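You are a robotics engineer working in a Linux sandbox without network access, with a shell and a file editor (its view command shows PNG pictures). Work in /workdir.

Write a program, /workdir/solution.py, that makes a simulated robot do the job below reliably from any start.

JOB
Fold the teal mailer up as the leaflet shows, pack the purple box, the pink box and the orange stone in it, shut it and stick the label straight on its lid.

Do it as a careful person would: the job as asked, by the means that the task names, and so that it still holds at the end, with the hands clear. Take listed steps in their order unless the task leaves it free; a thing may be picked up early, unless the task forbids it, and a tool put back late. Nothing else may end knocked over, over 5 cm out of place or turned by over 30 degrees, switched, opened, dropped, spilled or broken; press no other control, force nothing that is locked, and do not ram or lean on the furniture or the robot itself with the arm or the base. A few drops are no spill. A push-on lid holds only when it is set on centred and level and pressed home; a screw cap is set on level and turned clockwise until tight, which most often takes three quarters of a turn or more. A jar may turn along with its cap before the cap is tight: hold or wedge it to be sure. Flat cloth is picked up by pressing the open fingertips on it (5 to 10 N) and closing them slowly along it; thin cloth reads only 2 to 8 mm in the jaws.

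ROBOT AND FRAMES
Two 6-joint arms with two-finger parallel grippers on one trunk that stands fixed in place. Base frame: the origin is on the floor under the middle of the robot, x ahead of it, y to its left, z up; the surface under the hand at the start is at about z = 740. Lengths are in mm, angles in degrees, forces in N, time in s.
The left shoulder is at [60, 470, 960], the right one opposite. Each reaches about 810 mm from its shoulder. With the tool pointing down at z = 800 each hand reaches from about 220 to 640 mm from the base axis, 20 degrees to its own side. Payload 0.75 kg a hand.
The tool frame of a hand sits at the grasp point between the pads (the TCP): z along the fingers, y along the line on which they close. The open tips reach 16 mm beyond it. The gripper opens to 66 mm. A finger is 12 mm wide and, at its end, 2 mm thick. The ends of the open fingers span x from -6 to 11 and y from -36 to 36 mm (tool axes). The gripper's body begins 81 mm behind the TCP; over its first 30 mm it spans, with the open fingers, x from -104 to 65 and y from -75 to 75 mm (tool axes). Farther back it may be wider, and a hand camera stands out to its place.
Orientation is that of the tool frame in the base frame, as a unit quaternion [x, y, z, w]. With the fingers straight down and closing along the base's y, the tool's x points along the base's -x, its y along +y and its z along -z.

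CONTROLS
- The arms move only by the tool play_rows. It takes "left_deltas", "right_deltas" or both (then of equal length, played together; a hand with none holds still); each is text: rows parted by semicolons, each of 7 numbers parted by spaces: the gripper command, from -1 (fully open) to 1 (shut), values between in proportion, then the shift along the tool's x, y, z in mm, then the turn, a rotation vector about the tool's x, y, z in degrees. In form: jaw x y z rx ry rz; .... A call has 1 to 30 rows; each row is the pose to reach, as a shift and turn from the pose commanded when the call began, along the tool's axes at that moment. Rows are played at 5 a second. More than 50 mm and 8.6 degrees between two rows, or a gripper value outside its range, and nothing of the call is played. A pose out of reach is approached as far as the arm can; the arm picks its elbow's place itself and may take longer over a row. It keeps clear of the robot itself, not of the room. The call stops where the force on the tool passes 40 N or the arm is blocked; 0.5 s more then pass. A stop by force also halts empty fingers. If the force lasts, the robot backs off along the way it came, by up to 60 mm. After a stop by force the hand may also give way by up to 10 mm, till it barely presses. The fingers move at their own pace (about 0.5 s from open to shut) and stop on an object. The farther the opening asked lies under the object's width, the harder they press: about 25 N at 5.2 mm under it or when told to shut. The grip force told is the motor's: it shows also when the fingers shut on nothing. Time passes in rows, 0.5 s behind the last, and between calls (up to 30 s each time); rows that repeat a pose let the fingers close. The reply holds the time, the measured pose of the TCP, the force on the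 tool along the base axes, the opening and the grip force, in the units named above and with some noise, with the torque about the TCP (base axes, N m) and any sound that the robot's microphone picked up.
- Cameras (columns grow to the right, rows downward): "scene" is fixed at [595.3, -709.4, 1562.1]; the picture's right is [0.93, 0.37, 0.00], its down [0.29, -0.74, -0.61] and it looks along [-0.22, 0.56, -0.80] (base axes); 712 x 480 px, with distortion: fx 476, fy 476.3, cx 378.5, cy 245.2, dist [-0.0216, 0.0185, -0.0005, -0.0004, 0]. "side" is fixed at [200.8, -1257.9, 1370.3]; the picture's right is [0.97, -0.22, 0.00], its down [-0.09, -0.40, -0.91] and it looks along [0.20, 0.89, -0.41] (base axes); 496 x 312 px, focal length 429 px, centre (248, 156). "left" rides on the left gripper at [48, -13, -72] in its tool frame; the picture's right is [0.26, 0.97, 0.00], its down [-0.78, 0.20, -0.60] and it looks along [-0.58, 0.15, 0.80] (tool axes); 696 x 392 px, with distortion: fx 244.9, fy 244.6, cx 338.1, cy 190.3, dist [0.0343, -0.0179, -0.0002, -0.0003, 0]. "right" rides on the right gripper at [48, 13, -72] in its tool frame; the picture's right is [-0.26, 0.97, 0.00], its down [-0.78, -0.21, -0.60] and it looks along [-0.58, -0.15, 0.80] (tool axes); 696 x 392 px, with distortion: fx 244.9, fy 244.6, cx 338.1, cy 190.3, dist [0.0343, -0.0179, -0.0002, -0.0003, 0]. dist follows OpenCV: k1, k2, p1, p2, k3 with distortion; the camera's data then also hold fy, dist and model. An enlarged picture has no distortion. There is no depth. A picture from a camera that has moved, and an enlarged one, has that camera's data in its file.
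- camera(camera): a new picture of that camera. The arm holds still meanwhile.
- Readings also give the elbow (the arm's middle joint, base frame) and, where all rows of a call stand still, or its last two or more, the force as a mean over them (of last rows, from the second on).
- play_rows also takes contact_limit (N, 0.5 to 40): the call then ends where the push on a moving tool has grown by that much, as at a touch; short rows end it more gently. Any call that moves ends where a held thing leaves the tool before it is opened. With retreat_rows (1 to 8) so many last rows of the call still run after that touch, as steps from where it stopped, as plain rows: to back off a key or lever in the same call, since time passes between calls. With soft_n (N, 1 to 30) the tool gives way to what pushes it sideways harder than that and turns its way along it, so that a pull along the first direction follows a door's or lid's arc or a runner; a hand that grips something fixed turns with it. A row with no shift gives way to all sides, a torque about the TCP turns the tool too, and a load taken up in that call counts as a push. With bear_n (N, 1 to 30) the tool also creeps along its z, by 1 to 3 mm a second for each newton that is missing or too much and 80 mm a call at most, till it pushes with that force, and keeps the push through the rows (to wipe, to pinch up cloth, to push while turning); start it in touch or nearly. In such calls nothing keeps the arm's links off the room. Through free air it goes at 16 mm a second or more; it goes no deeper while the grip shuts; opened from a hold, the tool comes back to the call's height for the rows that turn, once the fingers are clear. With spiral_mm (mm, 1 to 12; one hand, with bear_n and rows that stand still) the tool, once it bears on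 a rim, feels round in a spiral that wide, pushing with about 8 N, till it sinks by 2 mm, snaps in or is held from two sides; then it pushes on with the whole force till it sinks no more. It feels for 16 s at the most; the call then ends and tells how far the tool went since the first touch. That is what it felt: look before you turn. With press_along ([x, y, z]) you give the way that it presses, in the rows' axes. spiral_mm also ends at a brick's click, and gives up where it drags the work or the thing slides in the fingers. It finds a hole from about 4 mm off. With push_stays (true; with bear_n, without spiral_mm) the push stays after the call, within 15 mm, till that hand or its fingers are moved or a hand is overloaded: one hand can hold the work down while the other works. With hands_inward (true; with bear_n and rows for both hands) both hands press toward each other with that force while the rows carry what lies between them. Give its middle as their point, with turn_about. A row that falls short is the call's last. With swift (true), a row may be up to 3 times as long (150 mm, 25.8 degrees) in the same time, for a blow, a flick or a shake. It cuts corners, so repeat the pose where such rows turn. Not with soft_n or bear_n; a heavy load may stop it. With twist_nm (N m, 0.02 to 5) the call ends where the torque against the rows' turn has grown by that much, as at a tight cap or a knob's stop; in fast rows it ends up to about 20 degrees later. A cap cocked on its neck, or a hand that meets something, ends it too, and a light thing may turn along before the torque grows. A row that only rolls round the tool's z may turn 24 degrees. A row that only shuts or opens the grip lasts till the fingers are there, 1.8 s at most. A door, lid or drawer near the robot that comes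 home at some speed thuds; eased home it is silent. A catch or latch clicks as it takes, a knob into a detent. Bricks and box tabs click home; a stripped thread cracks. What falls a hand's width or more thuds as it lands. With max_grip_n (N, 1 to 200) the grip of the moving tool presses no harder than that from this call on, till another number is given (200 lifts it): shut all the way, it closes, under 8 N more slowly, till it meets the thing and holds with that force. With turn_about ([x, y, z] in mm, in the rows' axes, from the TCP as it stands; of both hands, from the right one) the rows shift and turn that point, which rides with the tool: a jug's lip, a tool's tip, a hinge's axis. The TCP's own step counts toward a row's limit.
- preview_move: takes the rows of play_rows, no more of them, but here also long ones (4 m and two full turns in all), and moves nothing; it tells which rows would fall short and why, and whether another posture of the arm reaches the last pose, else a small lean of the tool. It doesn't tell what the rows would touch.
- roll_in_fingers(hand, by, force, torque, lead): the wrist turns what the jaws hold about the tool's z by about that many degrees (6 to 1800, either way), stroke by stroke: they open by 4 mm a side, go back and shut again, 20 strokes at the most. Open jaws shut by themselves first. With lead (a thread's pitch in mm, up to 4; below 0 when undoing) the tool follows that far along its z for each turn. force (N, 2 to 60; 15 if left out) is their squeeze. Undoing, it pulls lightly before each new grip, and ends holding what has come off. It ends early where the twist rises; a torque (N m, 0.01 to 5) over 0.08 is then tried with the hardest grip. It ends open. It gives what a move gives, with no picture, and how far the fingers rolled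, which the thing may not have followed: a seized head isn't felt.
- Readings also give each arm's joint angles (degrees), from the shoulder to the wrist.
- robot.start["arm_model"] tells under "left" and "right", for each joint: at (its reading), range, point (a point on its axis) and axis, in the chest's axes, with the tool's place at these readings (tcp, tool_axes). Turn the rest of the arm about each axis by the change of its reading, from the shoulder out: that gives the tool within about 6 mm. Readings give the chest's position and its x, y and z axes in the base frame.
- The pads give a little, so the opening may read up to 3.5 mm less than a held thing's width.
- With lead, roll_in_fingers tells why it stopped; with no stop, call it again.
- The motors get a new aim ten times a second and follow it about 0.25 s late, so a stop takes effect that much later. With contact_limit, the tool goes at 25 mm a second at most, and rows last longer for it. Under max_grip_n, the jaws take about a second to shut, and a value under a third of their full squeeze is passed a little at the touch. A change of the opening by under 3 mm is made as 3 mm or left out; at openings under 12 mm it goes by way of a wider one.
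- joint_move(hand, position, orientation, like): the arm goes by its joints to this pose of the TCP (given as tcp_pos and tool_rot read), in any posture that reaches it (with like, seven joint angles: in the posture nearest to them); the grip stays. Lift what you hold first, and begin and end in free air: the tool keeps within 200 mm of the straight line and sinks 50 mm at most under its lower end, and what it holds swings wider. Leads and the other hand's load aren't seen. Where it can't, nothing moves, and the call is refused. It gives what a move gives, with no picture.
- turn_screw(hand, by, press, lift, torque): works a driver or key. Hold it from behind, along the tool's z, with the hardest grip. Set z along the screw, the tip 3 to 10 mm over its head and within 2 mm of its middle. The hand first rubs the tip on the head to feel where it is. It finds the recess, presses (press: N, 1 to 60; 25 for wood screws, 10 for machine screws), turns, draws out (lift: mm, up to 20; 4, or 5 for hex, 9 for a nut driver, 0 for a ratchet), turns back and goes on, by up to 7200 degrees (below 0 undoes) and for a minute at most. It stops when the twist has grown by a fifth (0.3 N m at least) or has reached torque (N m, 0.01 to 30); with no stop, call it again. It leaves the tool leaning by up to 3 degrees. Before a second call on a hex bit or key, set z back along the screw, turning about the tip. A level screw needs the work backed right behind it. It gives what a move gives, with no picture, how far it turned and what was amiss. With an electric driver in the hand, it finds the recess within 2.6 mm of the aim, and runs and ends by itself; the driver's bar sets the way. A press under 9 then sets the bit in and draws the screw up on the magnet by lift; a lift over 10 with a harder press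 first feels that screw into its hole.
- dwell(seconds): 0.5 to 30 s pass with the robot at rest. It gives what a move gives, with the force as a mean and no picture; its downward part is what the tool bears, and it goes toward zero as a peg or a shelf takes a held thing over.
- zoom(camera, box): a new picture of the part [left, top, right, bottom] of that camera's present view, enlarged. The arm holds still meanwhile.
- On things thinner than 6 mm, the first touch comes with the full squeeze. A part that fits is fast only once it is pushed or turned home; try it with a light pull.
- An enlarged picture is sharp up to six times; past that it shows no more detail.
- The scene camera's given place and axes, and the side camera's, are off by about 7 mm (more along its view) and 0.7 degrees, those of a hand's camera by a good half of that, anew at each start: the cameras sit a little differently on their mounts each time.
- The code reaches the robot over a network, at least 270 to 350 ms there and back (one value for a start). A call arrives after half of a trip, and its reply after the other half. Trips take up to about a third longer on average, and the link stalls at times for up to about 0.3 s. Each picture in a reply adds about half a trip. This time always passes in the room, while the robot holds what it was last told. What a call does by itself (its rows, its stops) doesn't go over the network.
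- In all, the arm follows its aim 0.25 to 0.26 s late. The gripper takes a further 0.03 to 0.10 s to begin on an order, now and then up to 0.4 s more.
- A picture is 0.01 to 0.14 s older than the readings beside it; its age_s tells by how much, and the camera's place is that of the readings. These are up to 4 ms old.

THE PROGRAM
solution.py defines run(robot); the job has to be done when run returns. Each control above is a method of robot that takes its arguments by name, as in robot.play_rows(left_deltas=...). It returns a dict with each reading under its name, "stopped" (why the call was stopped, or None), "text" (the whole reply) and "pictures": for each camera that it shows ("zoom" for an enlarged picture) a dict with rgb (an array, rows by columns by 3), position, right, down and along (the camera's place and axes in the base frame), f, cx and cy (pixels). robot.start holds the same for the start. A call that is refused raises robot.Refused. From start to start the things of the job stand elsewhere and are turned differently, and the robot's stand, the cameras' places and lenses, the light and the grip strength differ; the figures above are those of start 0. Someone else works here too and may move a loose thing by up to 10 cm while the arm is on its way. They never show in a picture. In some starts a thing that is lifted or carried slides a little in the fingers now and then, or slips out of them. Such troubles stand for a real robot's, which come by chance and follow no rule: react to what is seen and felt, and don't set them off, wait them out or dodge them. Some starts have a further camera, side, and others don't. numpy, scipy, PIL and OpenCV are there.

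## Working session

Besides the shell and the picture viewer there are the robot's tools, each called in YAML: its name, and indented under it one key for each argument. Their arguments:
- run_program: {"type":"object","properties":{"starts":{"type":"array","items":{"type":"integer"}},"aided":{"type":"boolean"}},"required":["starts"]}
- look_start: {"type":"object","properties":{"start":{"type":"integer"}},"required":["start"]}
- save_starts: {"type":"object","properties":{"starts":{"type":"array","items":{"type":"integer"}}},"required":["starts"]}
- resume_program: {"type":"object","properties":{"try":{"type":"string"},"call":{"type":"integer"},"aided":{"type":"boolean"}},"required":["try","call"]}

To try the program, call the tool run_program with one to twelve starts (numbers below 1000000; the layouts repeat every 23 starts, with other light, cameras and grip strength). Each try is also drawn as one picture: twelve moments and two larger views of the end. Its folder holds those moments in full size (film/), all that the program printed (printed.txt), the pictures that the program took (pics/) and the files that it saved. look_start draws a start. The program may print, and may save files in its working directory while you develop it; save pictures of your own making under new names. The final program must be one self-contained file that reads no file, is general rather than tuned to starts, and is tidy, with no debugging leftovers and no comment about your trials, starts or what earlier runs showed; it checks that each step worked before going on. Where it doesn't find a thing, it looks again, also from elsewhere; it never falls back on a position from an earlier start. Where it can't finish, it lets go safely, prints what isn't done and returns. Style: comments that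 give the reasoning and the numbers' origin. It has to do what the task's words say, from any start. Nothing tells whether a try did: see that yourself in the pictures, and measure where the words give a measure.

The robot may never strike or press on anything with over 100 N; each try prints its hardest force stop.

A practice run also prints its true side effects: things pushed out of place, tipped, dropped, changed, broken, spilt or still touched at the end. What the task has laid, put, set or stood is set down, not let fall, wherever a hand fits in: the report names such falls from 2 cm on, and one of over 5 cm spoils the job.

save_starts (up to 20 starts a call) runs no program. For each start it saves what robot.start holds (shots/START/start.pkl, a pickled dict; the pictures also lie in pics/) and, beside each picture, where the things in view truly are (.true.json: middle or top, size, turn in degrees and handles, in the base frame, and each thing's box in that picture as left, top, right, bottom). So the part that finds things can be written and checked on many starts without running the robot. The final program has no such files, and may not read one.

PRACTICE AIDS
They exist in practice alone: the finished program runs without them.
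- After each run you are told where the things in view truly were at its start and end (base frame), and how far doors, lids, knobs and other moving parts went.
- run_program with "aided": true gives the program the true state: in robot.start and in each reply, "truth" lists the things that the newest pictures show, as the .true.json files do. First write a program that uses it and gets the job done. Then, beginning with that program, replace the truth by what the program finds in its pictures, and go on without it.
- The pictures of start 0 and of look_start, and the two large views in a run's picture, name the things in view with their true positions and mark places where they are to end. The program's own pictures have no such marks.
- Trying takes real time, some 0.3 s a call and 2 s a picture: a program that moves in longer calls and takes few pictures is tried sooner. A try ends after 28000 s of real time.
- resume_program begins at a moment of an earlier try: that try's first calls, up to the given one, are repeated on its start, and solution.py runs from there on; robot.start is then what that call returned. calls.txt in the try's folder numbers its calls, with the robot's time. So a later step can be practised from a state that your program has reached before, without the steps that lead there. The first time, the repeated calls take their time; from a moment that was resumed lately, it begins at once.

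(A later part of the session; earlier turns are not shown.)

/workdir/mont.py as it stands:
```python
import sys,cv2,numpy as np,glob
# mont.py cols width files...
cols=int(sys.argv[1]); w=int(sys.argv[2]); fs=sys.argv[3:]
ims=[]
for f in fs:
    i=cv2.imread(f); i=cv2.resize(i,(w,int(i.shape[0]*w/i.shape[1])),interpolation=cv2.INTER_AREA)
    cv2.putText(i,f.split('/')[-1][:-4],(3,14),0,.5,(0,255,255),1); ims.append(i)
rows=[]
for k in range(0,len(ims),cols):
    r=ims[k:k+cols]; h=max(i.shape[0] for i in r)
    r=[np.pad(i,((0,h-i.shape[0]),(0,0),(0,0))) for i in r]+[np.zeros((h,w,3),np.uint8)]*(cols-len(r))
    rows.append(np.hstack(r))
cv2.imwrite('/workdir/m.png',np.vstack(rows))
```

```bash
cd /workdir && for s in 0 1 22; do echo == $s; sed -n '/^STEP 10/,$p' runs/103_start$s/log.txt | sed 's/  */ /g' | cut -c1-130; done; grep -h "loc.*be" runs/103_start[01]/log.txt | cut -c1-120; python3 mont.py 2 900 runs/103_start[01]/s/*roll8* runs/103_start[01]/s/*trouble*
```

```text
== 0
STEP 10 @245 raising the walls and rolling the sides t=0 cpu=52
 245 carry (384,119,-102) -> (380,90,-90)
 250 hold left [ 30. -67. 38.] 2.4
 256 loc (379,91,-90) d2 e(0.9,-6.7,-1.1) 598:0.91 
 256 plan raise the walls 161r 49l
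 263 raise_back5 r A [ 59. -58.8 41. ] B [ 59. -56.5 41.3] lag [-1.1 0.4 0.6] F [ 6. -2. 2.] o 2.4 24.7
 268 raise_back14 l A [-94.8 60.1 44.9] B [-92.7 60.1 45. ] lag [-10.5 13. 6.8] F [-0. 7. 0.] o 2.1 25.4
 269 raise_back15 l A [-96.8 24.4 28.2] B [-94.4 24.4 28.3] lag [-1.8 8.2 8.6] F [-0. 1. 11.] o 2.4 12.0
 270 raise_back16 l A [-96.6 24.9 28.8] B [-94.8 24.9 28.9] lag [-0.1 0.4 0.6] F [ 2. -1. -3.] o 1.8 25.2
 274 loc (376,95,-87) d5 e(2.0,-6.0,-1.2) 245:0.90 ba92/93
RAISED @274 left
 276 roll8 r A [219.8 -51.6 38.7] B [209.9 -36.6 47.6] lag [-0.1 -1.2 -0.1] F [-1. -0. 1.] o 20.1 0.0
 tray[-6. -2.]1.2 ba93 feL88 beL88 oL35 oR35
 ! 279 stopped in row 29 (right hand): the force on the tool passed its limit at 40 N (the readings are from after the stop); the 
 281 roll9 r A [134.3 -34.5 70. ] B [112.6 20.7 99.1] lag [0.3 0.3 0.3] F [-0. 1. 2.] o 66.0 0.1
 TROUBLE 281 the right arm stopped short: stopped in row 29 (right hand): the force on the tool passed its limit at 40 N (the read
== 1
STEP 10 @252 raising the walls and rolling the sides t=0 cpu=47
 252 plan raise the walls 41l
 259 raise_back5 r A [ 27.1 -58.7 40.6] B [ 27.1 -56.5 41. ] lag [-0.9 0.4 0.3] F [ 6. -4. 2.] o 2.3 24.7
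 264 raise_back14 l A [-94.3 59. 42.3] B [-92.3 59. 42.3] lag [-9.8 10.9 4.2] F [ 1. 8. -1.] o 2.0 24.6
 265 raise_back15 l A [-96.6 25.8 28. ] B [-94.3 25.8 28. ] lag [-1.8 8.9 7.8] F [-2. 1. 12.] o 2.3 12.0
 266 raise_back16 l A [-96.8 25.2 28.4] B [-94.8 25.2 28.4] lag [-0.4 -0.5 0.4] F [-1. -2. -3.] o 2.0 24.9
 270 loc (390,126,-87) d4 e(2.3,4.7,0.4) 245:0.77 ba93/93
RAISED @270 left
 272 roll8 r A [218.8 -48.7 41.1] B [208.8 -33.6 50.2] lag [0.1 0.9 0.4] F [-1. 1. 2.] o 20.3 0.0
 tray[ 5. -3.]0.6 ba93 feL90 beL88 oL34 oR36
 ! 275 stopped in row 30 (right hand): the force on the tool passed its limit at 40 N (the readings are from after the stop); the 
 277 roll9 r A [135.9 -25.8 69.1] B [114.7 29. 98.8] lag [0.8 1.6 1. ] F [ 0. -0. 1.] o 65.9 0.0
 TROUBLE 277 the right arm stopped short: stopped in row 30 (right hand): the force on the tool passed its limit at 40 N (the read
== 22
STEP 10 @252 raising the walls and rolling the sides t=704 cpu=54
 252 carry (385,123,-102) -> (380,120,-90)
 256 hold left [ 29. -64. 39.] 2.2
 262 loc (380,123,-90) d3 e(-0.3,2.1,0.3) 664:0.84 
 262 plan raise the walls infl 42l
 268 raise_back5 r A [ 29. -56.8 41.2] B [ 29. -54.8 41.5] lag [1. 2.2 0.8] F [ 6. -2. 2.] o 2.0 29.1
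 274 raise_back14 l A [-92. 57.2 42.9] B [-90.2 57.2 42.9] lag [-7.3 8.8 4.7] F [ 3. 8. -2.] o 1.8 29.3
 275 raise_back15 l A [-95.7 26.5 29.6] B [-93.1 26.4 29.6] lag [-0.8 9.4 8.9] F [-2. 2. 12.] o 2.6 10.6
 276 raise_back16 l A [-95.4 26.5 30.2] B [-93.6 26.5 30.2] lag [-0.1 0. 0.6] F [ 1. 0. -3.] o 1.8 29.0
 280 loc (375,126,-86) d5 e(-2.0,3.0,-0.8) 251:0.73 ba85/84
 TROUBLE 280 the back wall does not come upright ['build_tray', 'raise_back']
    63 loc (383,42,-98) d2 e(1.3,-6.7,-0.9) 505:0.98 beL14/13
    95 loc (383,42,-98) d0 e(1.1,-6.9,-0.9) 491:0.94 beL86/87
    116 loc (384,43,-98) d1 e(0.9,-7.0,-0.1) 541:0.92 beR85/86
    65 loc (355,33,-58) d3 e(3.4,4.1,1.0) 581:1.00 beL17/16
    80 loc (354,33,-58) d1 e(3.5,4.5,1.1) 570:0.99 beL90/90
    103 loc (356,32,-57) d2 e(3.2,4.2,0.8) 616:0.98 beR89/89
```

View /workdir/m.png

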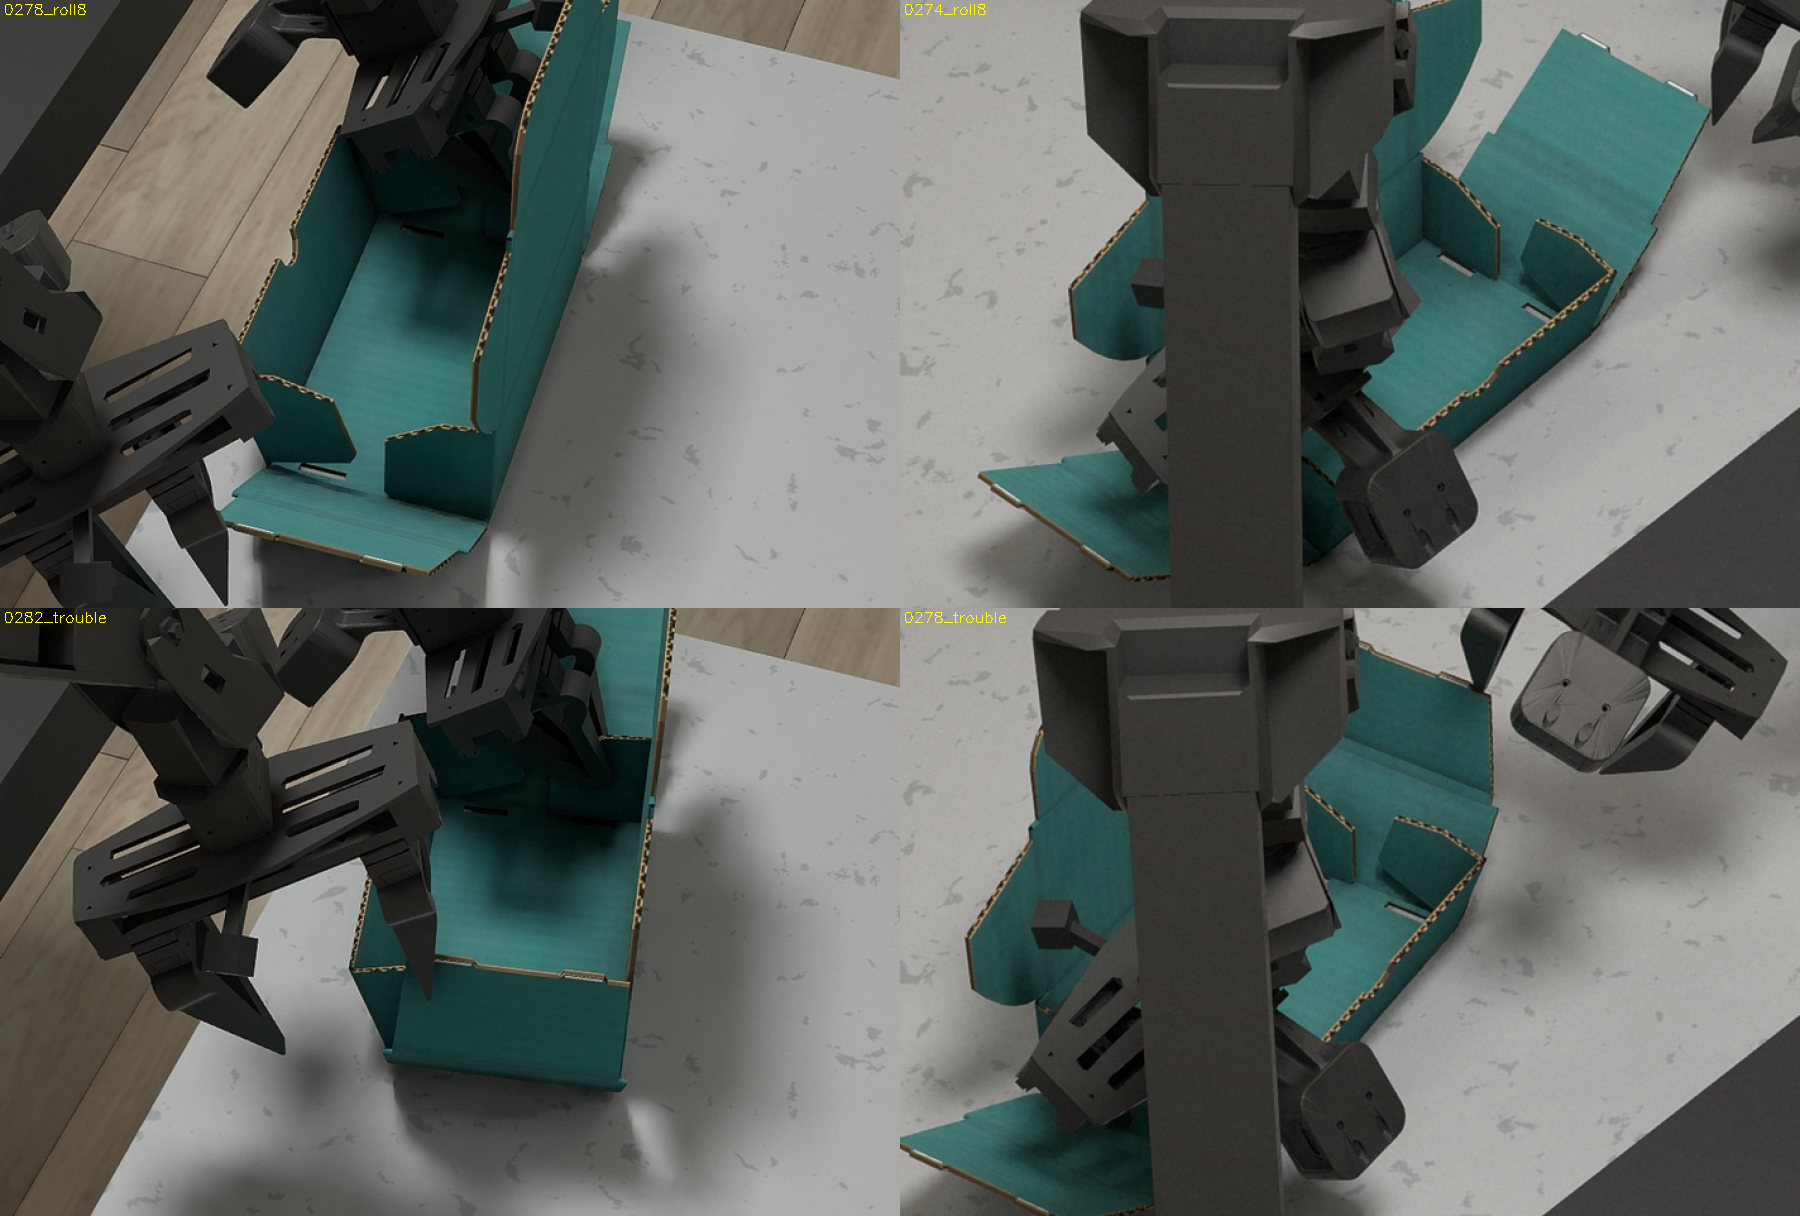

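```bash
cd /workdir; wc -l src/*.py; cat x.py; cat src/h_fold.py
```

```text
   352 src/a_base.py
   345 src/b_see.py
   164 src/b_things.py
    85 src/c_cal.py
   249 src/d_shape.py
   134 src/e_survey.py
   158 src/f_goods.py
   164 src/g_carry.py
   458 src/h_fold.py
   153 src/i_lid.py
   119 src/j_label.py
    85 src/k_job.py
   173 src/z_dev.py
  2639 total
def run(robot): dev(robot, most=1, watch='roll', trace='raise_back', until=11)


# ---------------------------------------------------------------- folding the tray

# How far each crease is bent so that it springs back to where it is wanted: the ears upright, the sides
# half way up, the wings just past square. The front wall goes no farther, as its ears then meet the sides.
PEAKS = {"front": 142, "front ear": 163, "back ear": 170, "outer": 82, "wing": 172}
RAKED = 7        # from this angle on, a fingertip gets under an edge


def peak_of(name):
    return PEAKS.get(name) or PEAKS[name[:-2]]


def rest_after(peak):
    """The angle that a crease springs back to, as measured on the ears and walls."""
    return 0.56 * (peak - 6.5)


def rest_of(name):
    """Where a panel should stand once it is creased. A side's other two creases take 10 degrees of its bend."""
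    return rest_after(peak_of(name) - 10 * ("outer" in name))


def swung(mailer, name):
    """The mailer at some moments while this crease is bent."""
    return [mailer.folded({name: a}) for a in np.linspace(mailer.angles[name], peak_of(name), 8)]


def all_points(stations):
    return np.vstack([np.vstack(hand_points(station)) for station in stations])


class Edge:
    """A free edge of the flat blank: the panel that folds, a point of its crease, the way out, and how far the edge is."""

    def __init__(self, mailer, name, along):
        _, crease, out, _ = PANELS[name]
        self.aside = abs(along) * (name == "front")
        self.length = {"front": 57.4, "outer": 121.9}.get(name.split(" ")[0], 49.5)
        self.width = 182 if name == "front" else 54
        # The angle at which a finger is set under it. A flat edge is lifted for that, so there is height to spare.
        self.start = max(mailer.angles[name], np.degrees((13 if mailer.angles[name] >= RAKED else 17) / self.length))
        self.crease, self.out = mailer.at(*(crease + along * np.abs(cross(out, UP)))), mailer.axes @ out

    def way(self, angle):
        return self.out * cosd(angle) + UP * sind(angle)

    def at(self, radius, angle, off=0.0):
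        """A point off the panel's outer face."""
        return self.crease + UP * CARD / 2 + radius * self.way(angle) + (CARD / 2 + off) * self.way(angle - 90)


def edges(mailer, name):
    """Places to work on a panel's edge: the middle of an ear's straight end, both sides of the front wall's notch."""
    return [Edge(mailer, name, along) for along in ((-65, -42, -20, 20, 42, 65) if name == "front" else (75,) if "ear" in name else (-25, 0, 25))]


def rake_stations(edge, slant, roll, tilt):
    def grip(opening, rise):
        """The outer tip on the table just beyond the edge, and the inner one this far above the card."""
        R = leaning(edge.out, np.degrees(np.arcsin((CARD + rise) / opening)), slant, roll)
        outer = edge.at(edge.length + 4.5, 0) + UP * low_corner(R)
        return outer - R[:, 1] * np.sign(R[:, 1] @ edge.out) * opening / 2, R, jaw_for(opening)

    start, tip_up = grip(66, 0.3), turned(cross(edge.out, UP) * tilt)
    closing = [grip(66 - 3.2 * k, rise) for k, rise in enumerate((-0.5, -0.9, -1.2, -1.5, -1.7, -1.9), 1)]
    tip, R, jaw = closing[3]
    return [raised(start, 45), start] + closing + [(edge.crease + tip_up @ (tip - edge.crease), tip_up @ R, jaw)]


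def sweep_stations(edge, peak, R, opening):
    outward = R[:, 1] * np.sign(R[:, 1] @ edge.out)
    finger = np.degrees(np.arctan2(-R[2, 2], -R[:, 2] @ edge.out))
    lowest = TABLE + 2 + low_corner(R)

    def station(angle):
        """The edge lies on the outer finger's pad, until the panel stands steeper than the finger and its tip takes over."""
        if angle >= finger:
            tip = edge.at(edge.length - 14, angle)
        else:
            tip = edge.at(edge.length, angle)
            tip = tip + R[:, 2] * min((tip[2] - lowest) / -R[2, 2], np.interp(angle - edge.start, [15, 45], [11, 14]))
        return tip - outward * opening / 2, R, jaw_for(opening)

    arc = [station(a) for a in np.linspace(edge.start, peak, int(abs(peak - edge.start) * edge.length / 500) + 2)]
    # The finger comes down 10 mm beyond where the edge would be if it lay flat.
    outside = (arc[0][0] + edge.out * (10 + opening / 2 * (outward @ -edge.out) + (edge.at(edge.length, 0) - arc[0][0]) @ edge.out),) + arc[0][1:]
    return [raised(outside, 50), outside] + arc


def sweep_ways(mailer, name):
    for edge, lean, slant, roll in itertools.product(edges(mailer, name), (30, 20), (0, -15, 15, -30, 30), (0, 180)):
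        # A flat edge is only just caught by a steep finger, and tends to slide off it.
        yield ((30 - lean) * (0.5 if mailer.angles[name] >= RAKED else 2) + abs(slant) / 5 + edge.aside / 6,
               sweep_stations(edge, peak_of(name), leaning(edge.out, lean, slant, roll), 50 if lean == 30 else 66))


def front_ways(mailer):
    """Ways to hold the front wall, nearly upright: left to itself it sinks back a little each time that it is held."""
    for cost, stations in pinch_ways(mailer, "front"):
        yield cost, stations + [carried(stations[1], "front", mailer, mailer.folded({"front": 82}))]


def hoisted(mailer, station, spot):
    """The station of a hand that holds the blank, once it has tipped it about the flap's end till the spot is 28 mm up."""
    hinge = mailer.at(0, 264, 0)
    Q = turned(mailer.axes[:, 0] * np.degrees(28 / (mailer.local(spot)[1] - 264)))
    return hinge + Q @ (station[0] - hinge), Q @ station[1], SHUT


def touching(mailer, name, spot, R):
    """The station at which the shut fingers, with their tips over this spot, just touch the panel's outer face."""
    Q, t = mailer.frames()[name]
    local = np.vstack([FINGER.points, FINGER.points * (1, -1, 1)]) @ R.T @ Q + (*spot, 0)
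    depth = local[inside(PANELS[name][3], local[:, :2]), 2].max()
    return t + Q @ vec(*spot, -CARD / 2 - depth), R, SHUT


def ear_ways(mailer, name):
    """Ways to push an ear of the upright front wall round with the shut fingers."""
    s = TAGS[name[-1]]
    shapes = [mailer.folded({name: a}) for a in np.linspace(mailer.angles[name] - 25, peak_of(name), 14)]
    for lean, slant, roll in itertools.product((0, 12, 24), (0, -10), range(0, 360, 45)):
        arc = [touching(shape, name, (s * 130, -80), leaning(s * mailer.axes[:, 0], lean, s * slant, roll)) for shape in shapes]
        yield lean / 3 + abs(slant) / 3, [raised(arc[0], 50)] + arc


def raise_ways(mailer, tag):
    """Ways to pinch a back ear and swing the back wall up by it. The hand turns with the ear as far as it
    can lean; from there on the ear turns between the pads, about a point 10 mm from their ends."""
    name, start = "back ear " + tag, mailer.angles["back"]
    shapes = [mailer.folded({"back": start + f * (91 - start), name: mailer.angles[name] * (1 - f) + 88 * f}) for f in np.linspace(0, 1, 11)]
    lids = [card_points(shape, ["back", *branch("lid")]) for shape in (shapes[0], shapes[-1])]
    front_ear = card_points(mailer, ["front ear " + tag])

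    def station(shape, lean, roll):
        normal = shape.frames()[name][0][:, 2]
        R = tool_axes(np.cross(normal, np.cross(normal, turned(mailer.axes[:, 0] * lean) @ UP)), normal) @ about_z(roll)
        return shape.on(name, TAGS[tag] * 118, 94) + 10 * R[:, 2], R, SHUT

    for first, last, roll in itertools.product(range(-20, 41, 10), (30, 35, 40, 45), (0, 180)):
        if 0 <= last - first <= max(91 - start, 0):
            arc = [station(shape, min(first + shape.angles["back"] - start, last), roll) for shape in shapes]
            grip = backed(arc[0], 0, jaw_for(36))
            # At the end the hand leans in the gap between the upright lid and the front ear.
            if min(hand_distance(grip, lids[0]), hand_distance(arc[-1], lids[1]), hand_distance(arc[-1], front_ear) + 5) >= 8:
                yield max(0, 55 - start - last + first) / 2, [backed(grip, 55), grip] + arc[1:]


def roll_stations(mailer, tag, slant, lean, roll, swing):
    """The inner fingertip pushes the side up, over and down inside; the outer one comes down behind the wall.

    With a swing, the outer finger starts that far round towards the front wall. It pushes that wall upright
    just when the side's top closes over the ear, which then keeps it so."""
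    s = TAGS[tag]
    out, rear = s * mailer.axes[:, 0], mailer.axes[:, 1]
    # On its way down the swung outer finger has to pass the front wall's brim, by 10 mm. Unswung, the hand
    # keeps 8 mm in front of the middle, where the slanted fingers fit in between the walls.
    brim = mailer.local(mailer.on("front", 0, -110))[1]
    forward = max(-38, brim - 10 - 66 * (leaning(out, lean, s * slant) @ about_z(s * 60))[:, 1] @ rear)

    def inner_tip(total, lean, swing, depth=0):
        """The inner pad's end and the tool's axes, with the side's end folded over by total."""
        R = leaning(out, lean, s * slant) @ about_z(s * swing)
        top = min(0.72 * total, 88)
        normal = out * cosd(total) + UP * sind(total)
        x, z = HALF_X - 7 * sind(top) - 43 * sind(total), 59.5 + 7 * cosd(top) + 43 * cosd(total)
        reach = (4.85 + 0.35 * depth) * abs(R[:, 0] @ normal) + (2.2 + 0.39 * depth) * max(0, R[:, 1] @ normal)
        return mailer.at(s * x, np.interp(swing, [0, 60], [-8, forward]), z) + normal * (CARD / 2 + reach), R

    def station(pad, R, opening):
        return pad + R[:, 1] * opening / 2, R @ about_z(roll), jaw_for(opening)

    def to_front(pad, R):
        """The outer finger aims 8 mm beyond the upright wall, as the arm gives that much."""
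        opening = (mailer.local(pad)[1] + 54 + 4.85 * abs(R[:, 0] @ rear)) / -(R[:, 1] @ rear)
        return station(pad + 8 * rear, R, opening)

    def to_side(pad, R, spare):
        return station(pad, R, min(66, (95 + spare - s * mailer.local(pad)[0]) / (R[:, 1] @ out)))

    # At first the side's edge rides on the finger's back, 14 mm from its end.
    pad, R = inner_tip(0, lean, swing, 14)
    pad = pad - out * 14 * sind(lean)
    stations = [station(pad + 122 * (out * cosd(a) + UP * (sind(a) - 1)), R, 20) for a in np.linspace(mailer.angles["outer " + tag] - 6, 90, 6)]
    stations += [station(*inner_tip(total, lean, swing), opening) for total, opening in ((20, 45), (40, 66), (60, 66), (80, 66), (94, 66))]
    if swing:
        stations += [to_front(*inner_tip(total, lean, swing)) for total in (94, 94, 94, 105, 118, 130, 130)]
        stations += [station(*inner_tip(130, lean, swing * f), 66) for f in (1, 1, 0.67, 0.33)]
    for total, spare in ((130 if swing else 115, 8), (130, 1), (140, 0), (152, 0), (162, 0)):
        stations.append(to_side(*inner_tip(total, np.interp(total, [130, 162], [lean, 4]), 0), spare))
    # Rocking the shut jaws lifts the tabs over the floor and brings them over their slots.
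    stations += [(mailer.at(s * 90, -8, z), leaning(out, lean, s * slant, roll), SHUT) for lean, z in ((4, 20), (8, 20), (-4, 20), (-4, 10))]
    return [raised(stations[0], 50)] + stations


def roll_ways(mailer, tag):
    swing = 0 if any(mailer.angles["inner " + t] > 75 for t in TAGS) else 60
    for slant, lean, roll in itertools.product((16, 10, 24), (12, 4, 20), (0, 180)):
        yield abs(slant - 16) / 4 + abs(lean - 12) / 4, roll_stations(mailer, tag, slant, lean, roll, swing)


def rolled(mailer, tag):
    return mailer.folded({"front": 88, **{name: 90 for name in side_panels(tag)}})


def seat_ways(mailer, tag, along):
    s = TAGS[tag]
    for turn, slant, roll in itertools.product((90, 60, 120), (8, 16), (0, 180)):
        station = (mailer.at(s * 87.5, along, 62), leaning(s * mailer.axes[:, 0], 0, s * slant, s * turn + roll), SHUT)
        yield abs(turn - 90) / 10 + slant / 8, [raised(station, 40), station]


class Folder(Mover):
    # ------------------------------------------------------------ creasing

    def rake_ways(self, mailer, name):
        edge, = edges(mailer, name)
        if self.on_table(edge.at(edge.length, 0)) > 14:
            for slant, roll, tilt in itertools.product((0, -10, 10, -20, 20, -30, 30), (0, 180), (38, 31)):
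                yield abs(slant) * 0.8 + (38 - tilt), rake_stations(edge, slant, roll, tilt)

    def rake(self, side, name, stations):
        """Pinch a flat ear between a fingertip at its edge and one pressing beyond its crease, and tip it up.

        Only an ear is short enough for that: on a wall the inner tip would wedge itself in the crease."""
        arm, (edge,) = self.arms[side], edges(self.mailer, name)
        _, start, *closing, end = stations
        swing = turn_of(end[1] @ closing[3][1].T)
        self.approach(side, stations)
        self.go(side, [raised(start, 7), start, arm.pushing(start, -3 * UP)], step=5, free=False)
        # The hand levels out as the jaws close, until the inner tip drags the edge against the outer one.
        # Friction alone then lifts the edge: under 10 N it slips on the pad, over that it rides off the tip.
        for station in closing:
            self.go(side, [arm.pushing(station, -19 * UP - 2.5 * edge.out)] * 2, free=False, max_grip_n=10)
            if arm.opening > 33 * (1 - station[2]) + 0.8 and self.reply[side + "_gripper_force"] > 7:
                break
        hinge = edge.crease + edge.out * (4.5 + min(edge.length - arm.opening, 0)) + UP * CARD
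        turns = [turned(unit(swing) * a) for a in np.r_[0, 0, 2, np.linspace(7, np.linalg.norm(swing), 6)]]
        path = [(hinge + Q @ (station[0] - hinge), Q @ station[1], jaw_for(arm.opening - 9)) for Q in turns]
        self.go(side, [arm.pushing(s, -19 * UP) for s in path], turn=8, free=False)
        # The inner tip stays down until the outer one has swung clear of the edge.
        leave = [arm.pushing(s[:2] + (OPEN,), -2 * UP) for s in path[:4:-1]]
        self.go(side, leave + [raised(backed(path[5], 0, OPEN), h) for h in (6, 50)], turn=8, free=False, max_grip_n=200)
        self.mailer = self.mailer.folded({name: rest_after(np.linalg.norm(swing) - 4.5)})
        self.locate(name)
        if self.mailer.angles[name] < RAKED:
            raise Trouble(f"the edge of the {name} has not come up")

    def press_ways(self, side, mailer):
        home = unit((self.arms[side].points[1] - mailer.at(0, 0, 0)) * (1, 1, 0))
        leans = [(home, 10)] + [(about_z(heading) @ home, lean) for heading in (0, -35, 35) for lean in (25, 40)]
        for x, y, (out, lean), roll in itertools.product((-65, -35, 0, 35, 65), (-20, 31), leans, (0, 90, -90)):
            station = (mailer.at(x, y, CARD + 1), leaning(out, lean, 0, roll), SHUT)
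            yield abs(lean - 25) / 5 + abs(x) / 5, [raised(station, 70), station]

    def hoist_under(self, side, stations, holder):
        """Get a finger under an edge that lies flat, while the holder lifts the blank."""
        held = self.arms[holder].tip() + (SHUT,)
        self.go(holder, [hoisted(self.mailer, held, stations[1][0])], step=12, free=False)
        self.go(side, stations[1:2], step=15)
        self.go(side, stations[2:3], step=6, free=False)
        self.go(holder, [held], step=8, free=False)

    def sweep(self, side, name, stations):
        """Push a panel over with the finger that is under its edge. A crease takes about 1 N for each 60 mm of its length."""
        edge = edges(self.mailer, name)[0]
        angles = np.linspace(edge.start, peak_of(name), len(stations) - 2)
        arc = [self.arms[side].pushing(s, -edge.out * edge.width / 60) for s in stations[2:]]
        self.go(side, arc[:1], step=4, free=False)
        self.go(side, arc[1:], step=12, free=False)
        rest = rest_of(name)
        back = [s for s, a in zip(arc, angles) if a > rest - 600 / edge.length][::-1]
        clear = (back[-1][0] + 22 * edge.way(rest),) + back[-1][1:]
        self.go(side, back[1:] + [clear, raised(clear, 40)], step=15)

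    def push_round(self, side, name, stations, start):
        """Push a panel round along an arc that begins at this angle, and go back with it to where it comes to rest."""
        arc = stations[1:]
        self.go(side, arc[:1], step=15)
        self.go(side, arc[1:], step=10, free=False)
        back = [s for s, a in zip(arc, np.linspace(start, peak_of(name), len(arc))) if a > rest_of(name) - 28][::-1]
        self.go(side, back + [backed(back[-1], 50)], step=15)

    def plan_crease(self, mailer, name, side):
        """This hand bends a crease. The other pinches an upright panel, presses on the floor, or does both in turn."""
        def hoisting(holds):
            return [(cost, hold + [hoisted(mailer, hold[-1], edges(mailer, name)[0].crease)] * ("front ear" not in name)) for cost, hold in holds]

        ways, holder, shapes = list((ear_ways if "front ear" in name else sweep_ways)(mailer, name)), other_side(side), swung(mailer, name)
        if name != "front" and mailer.angles["front"] > 55:
            cost, _, work, pinch = self.pair(side, ways, branch(name), hoisting(front_ways(mailer)), ["front"], shapes)
            return cost, side, work, pinch and pinch[:3], None
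        cost, _, work, press = self.pair(side, ways, branch(name), self.press_ways(holder, mailer), [], shapes)
        if work is None or mailer.angles[name] >= RAKED:
            return cost, side, work, None, press
        more, pinch = cheapest(self.best(holder, hoisting(holds), self.around(holder, [*touched, *GOODS], [mailer], work[:3]))
                               for touched, holds in handles(mailer))[:2]
        return cost + more, side, work, pinch and pinch[:2], press

    def crease(self, name):
        """Bend a crease so far that the panel stays up."""
        if self.mailer.angles[name] > rest_of(name) - 10:
            return
        side, work, pinch, press = self.staged(lambda mailer: cheapest(self.plan_crease(mailer, name, side) for side in SIDES),
                                               f"fold the {name}", 65 if name == "front" else 50)
        holder = other_side(side)
        self.clear(all_points(work))
        self.approach(side, work)
        if pinch:
            self.take_hold(holder, *pinch[:2])
            self.go(holder, pinch[2:], free=False)
        if pinch and "front ear" not in name:
            self.hoist_under(side, work, holder)
        if pinch and press:
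            self.let_go(holder)
        if press:
            # The table's friction has to take up the push, which grows with the length of the crease.
            edge = edges(self.mailer, name)[0]
            self.press(holder, press, edge.out * edge.width / 80 - UP * (13 + edge.width / 36))
        else:
            self.bear_down(holder, 10)
        if not pinch:
            self.go(side, work[1:2], step=15, settle=True)
        if "front ear" in name:
            self.push_round(side, name, work, self.mailer.angles[name] - 25)
        else:
            self.sweep(side, name, work)
        self.mailer = self.mailer.folded({name: rest_of(name)})
        (self.lift_off if press else self.let_go)(holder)
        self.locate(name)
        if self.mailer.angles[name] < rest_of(name) - 10:
            raise Trouble(f"the {name} has not stayed up")

    def make_handle(self):
        """Fold up a back ear, by which the blank can then be lifted and pulled along."""
        plans = []
        for name in ("back ear L", "back ear R"):
            if self.mailer.angles[name] >= RAKED:
                return self.crease(name)
            cost, side, stations = self.either(self.rake_ways(self.mailer, name), GOODS)
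            plans.append((cost + min(self.plan_crease(self.mailer.folded({name: 15}), name, s)[0] for s in SIDES), side, name, stations))
        cost, side, name, stations = cheapest(plans)
        if np.isinf(cost):
            raise Trouble("the hands cannot get at either back ear")
        self.clear(all_points(stations))
        self.rake(side, name, stations)
        self.crease(name)

    # ------------------------------------------------------------ raising the back wall, rolling the sides

    def plan_raise(self, mailer, side):
        """This hand raises the back wall. The other holds the front wall, so that the blank stays where it is."""
        shapes = [mailer.folded({"back": a}) for a in np.linspace(mailer.angles["back"], 91, 4)]
        return self.pair(side, raise_ways(mailer, TAG_OF[side]), [*branch("back"), "front ear " + TAG_OF[side]],
                         front_ways(mailer), ["front"], shapes)

    def plan_roll(self, mailer, side, others):
        tag = TAG_OF[side]
        return self.best(side, roll_ways(mailer, tag), self.around(side, [*side_panels(tag), "front", *GOODS], [mailer], others))

    def plan_wall(self, mailer, side, ways, others):
        return self.best(side, ways, self.around(side, side_panels(TAG_OF[side]), [mailer], others))

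    def plan_tray(self, mailer, holder):
        """This hand's raising of the back wall, with the cost of rolling both sides after that."""
        total, _, work, pinch = self.plan_raise(mailer, holder)
        mailer, held = mailer.folded({"back": 91}), (work or [])[-1:]
        for side in (other_side(holder), holder):
            if total < np.inf:
                total += self.plan_roll(mailer, side, held)[0]
                mailer = rolled(mailer, TAG_OF[side])
                cost, stations = self.plan_wall(mailer, side, wall_ways(mailer, TAG_OF[side]), held)
                total, held = total + cost + self.plan_wall(mailer, side, seat_ways(mailer, TAG_OF[side], -20), held)[0], (stations or [])[-1:]
        return total, holder, work, pinch

    def raise_back(self, side, work, pinch):
        """Swing the back wall up till its ears stand on the floor, and keep hold of it."""
        arm, helper = self.arms[side], other_side(side)
        self.approach(side, work)
        self.take_hold(helper, *pinch[:2])
        self.go(helper, pinch[2:], free=False)
        self.bear_down(helper, 10)
        self.take_hold(side, *work[:2])
        # The crease takes some 3 N along the arc, the ear's turning in the pads as much again. Once the hand is
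        # in front of the crease, pressing down helps.
        angles = np.linspace(self.mailer.angles["back"], 91, len(work) - 1)[1:]
        arc = [arm.pushing(s, np.interp(a, [45, 55, 80, 91], [3, 6, 6, 3]) * unit(s[0] - before[0]) - UP * np.interp(a, [45, 85], [0, 10]))
               for before, s, a in zip(work[1:], work[2:], angles)]
        turning = sum(np.linalg.norm(turn_of(s[1].T @ work[-1][1])) > 5 for s in work[1:])
        self.go(side, arc[:turning], turn=5, free=False)
        self.go(side, arc[turning:] + arc[-1:] * 3, step=4, free=False, max_grip_n=12)
        self.go(side, [arm.tip() + (SHUT,)], free=False, max_grip_n=200)
        self.bear_down(side, 15)
        self.let_go(helper)
        self.mailer = self.mailer.folded({"back": 90})
        self.locate("back", sides=[helper])
        if self.mailer.angles["back"] < 85:
            raise Trouble("the back wall does not come upright")

    def roll(self, side):
        """Roll a side over the ears and press its tabs home, while the other hand holds the tray."""
        arm, tag, holder = self.arms[side], TAG_OF[side], [self.station(other_side(side))]
        stations = self.plan_roll(self.mailer, side, holder)[1]
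        if stations is None:
            raise Trouble(f"the {side} hand has no room to roll the side")
        self.clicks = 0
        self.travel(side, stations[0])
        self.go(side, stations[1:2], step=15)
        self.go(side, stations[2:-4], step=7, free=False)
        for station in stations[-4:-1]:
            self.go(side, [arm.pushing(station, -6 * UP)] * 4, turn=3, free=False, max_grip_n=200)
        if not 6 < arm.opening < 11:
            raise Trouble(f"the {side} side has not closed over the ears")
        # Eased, the jaws slide down the wall and drag the tabs into their slots.
        self.go(side, [arm.pushing(stations[-1], -14 * UP)] * 4, step=3, free=False, max_grip_n=8)
        self.let_go(side)
        self.mailer = rolled(self.mailer, tag)
        for along, force in ((-20, 20), (10, 25), (-20, 30)):
            stations = self.plan_wall(self.mailer, side, seat_ways(self.mailer, tag, along), holder)[1]
            if stations:
                above, station = stations
                self.travel(side, above)
                self.go(side, [raised(station, 8)], settle=True)
                self.go(side, [station] + [arm.pushing(station, -f * UP) for f in (force / 2, force, force)], step=5, free=False)
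                self.go(side, [station, above], step=10, free=False)
            if self.clicks >= 2:
                return
        raise Trouble(f"the tabs of the {side} side have not clicked home")

    def hold_wall(self, side):
        stations = self.plan_wall(self.mailer, side, wall_ways(self.mailer, TAG_OF[side]), [self.station(other_side(side))])[1]
        if stations is None:
            raise Trouble(f"the {side} hand has no room to hold the tray")
        self.take_hold(side, *stations, 12)
        self.bear_down(side, 10)

    def locked_sides(self):
        return [side for side in SIDES if self.mailer.angles["inner " + TAG_OF[side]] > 75]

    def build_tray(self):
        """The back wall has to be held until one side is locked over its ear."""
        if not self.locked_sides():
            holder, work, pinch = self.staged(lambda mailer: cheapest(self.plan_tray(mailer, side) for side in SIDES), "raise the walls", 75)
            self.raise_back(holder, work, pinch)
            self.roll(other_side(holder))
            self.hold_wall(other_side(holder))
            self.let_go(holder)
        elif len(self.locked_sides()) == 1:
            self.hold_wall(*self.locked_sides())
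        else:
            return
        holder, = self.locked_sides()
        self.locate(sides=[other_side(holder)])
        self.roll(other_side(holder))
        self.let_go(holder)
        self.locate()
```

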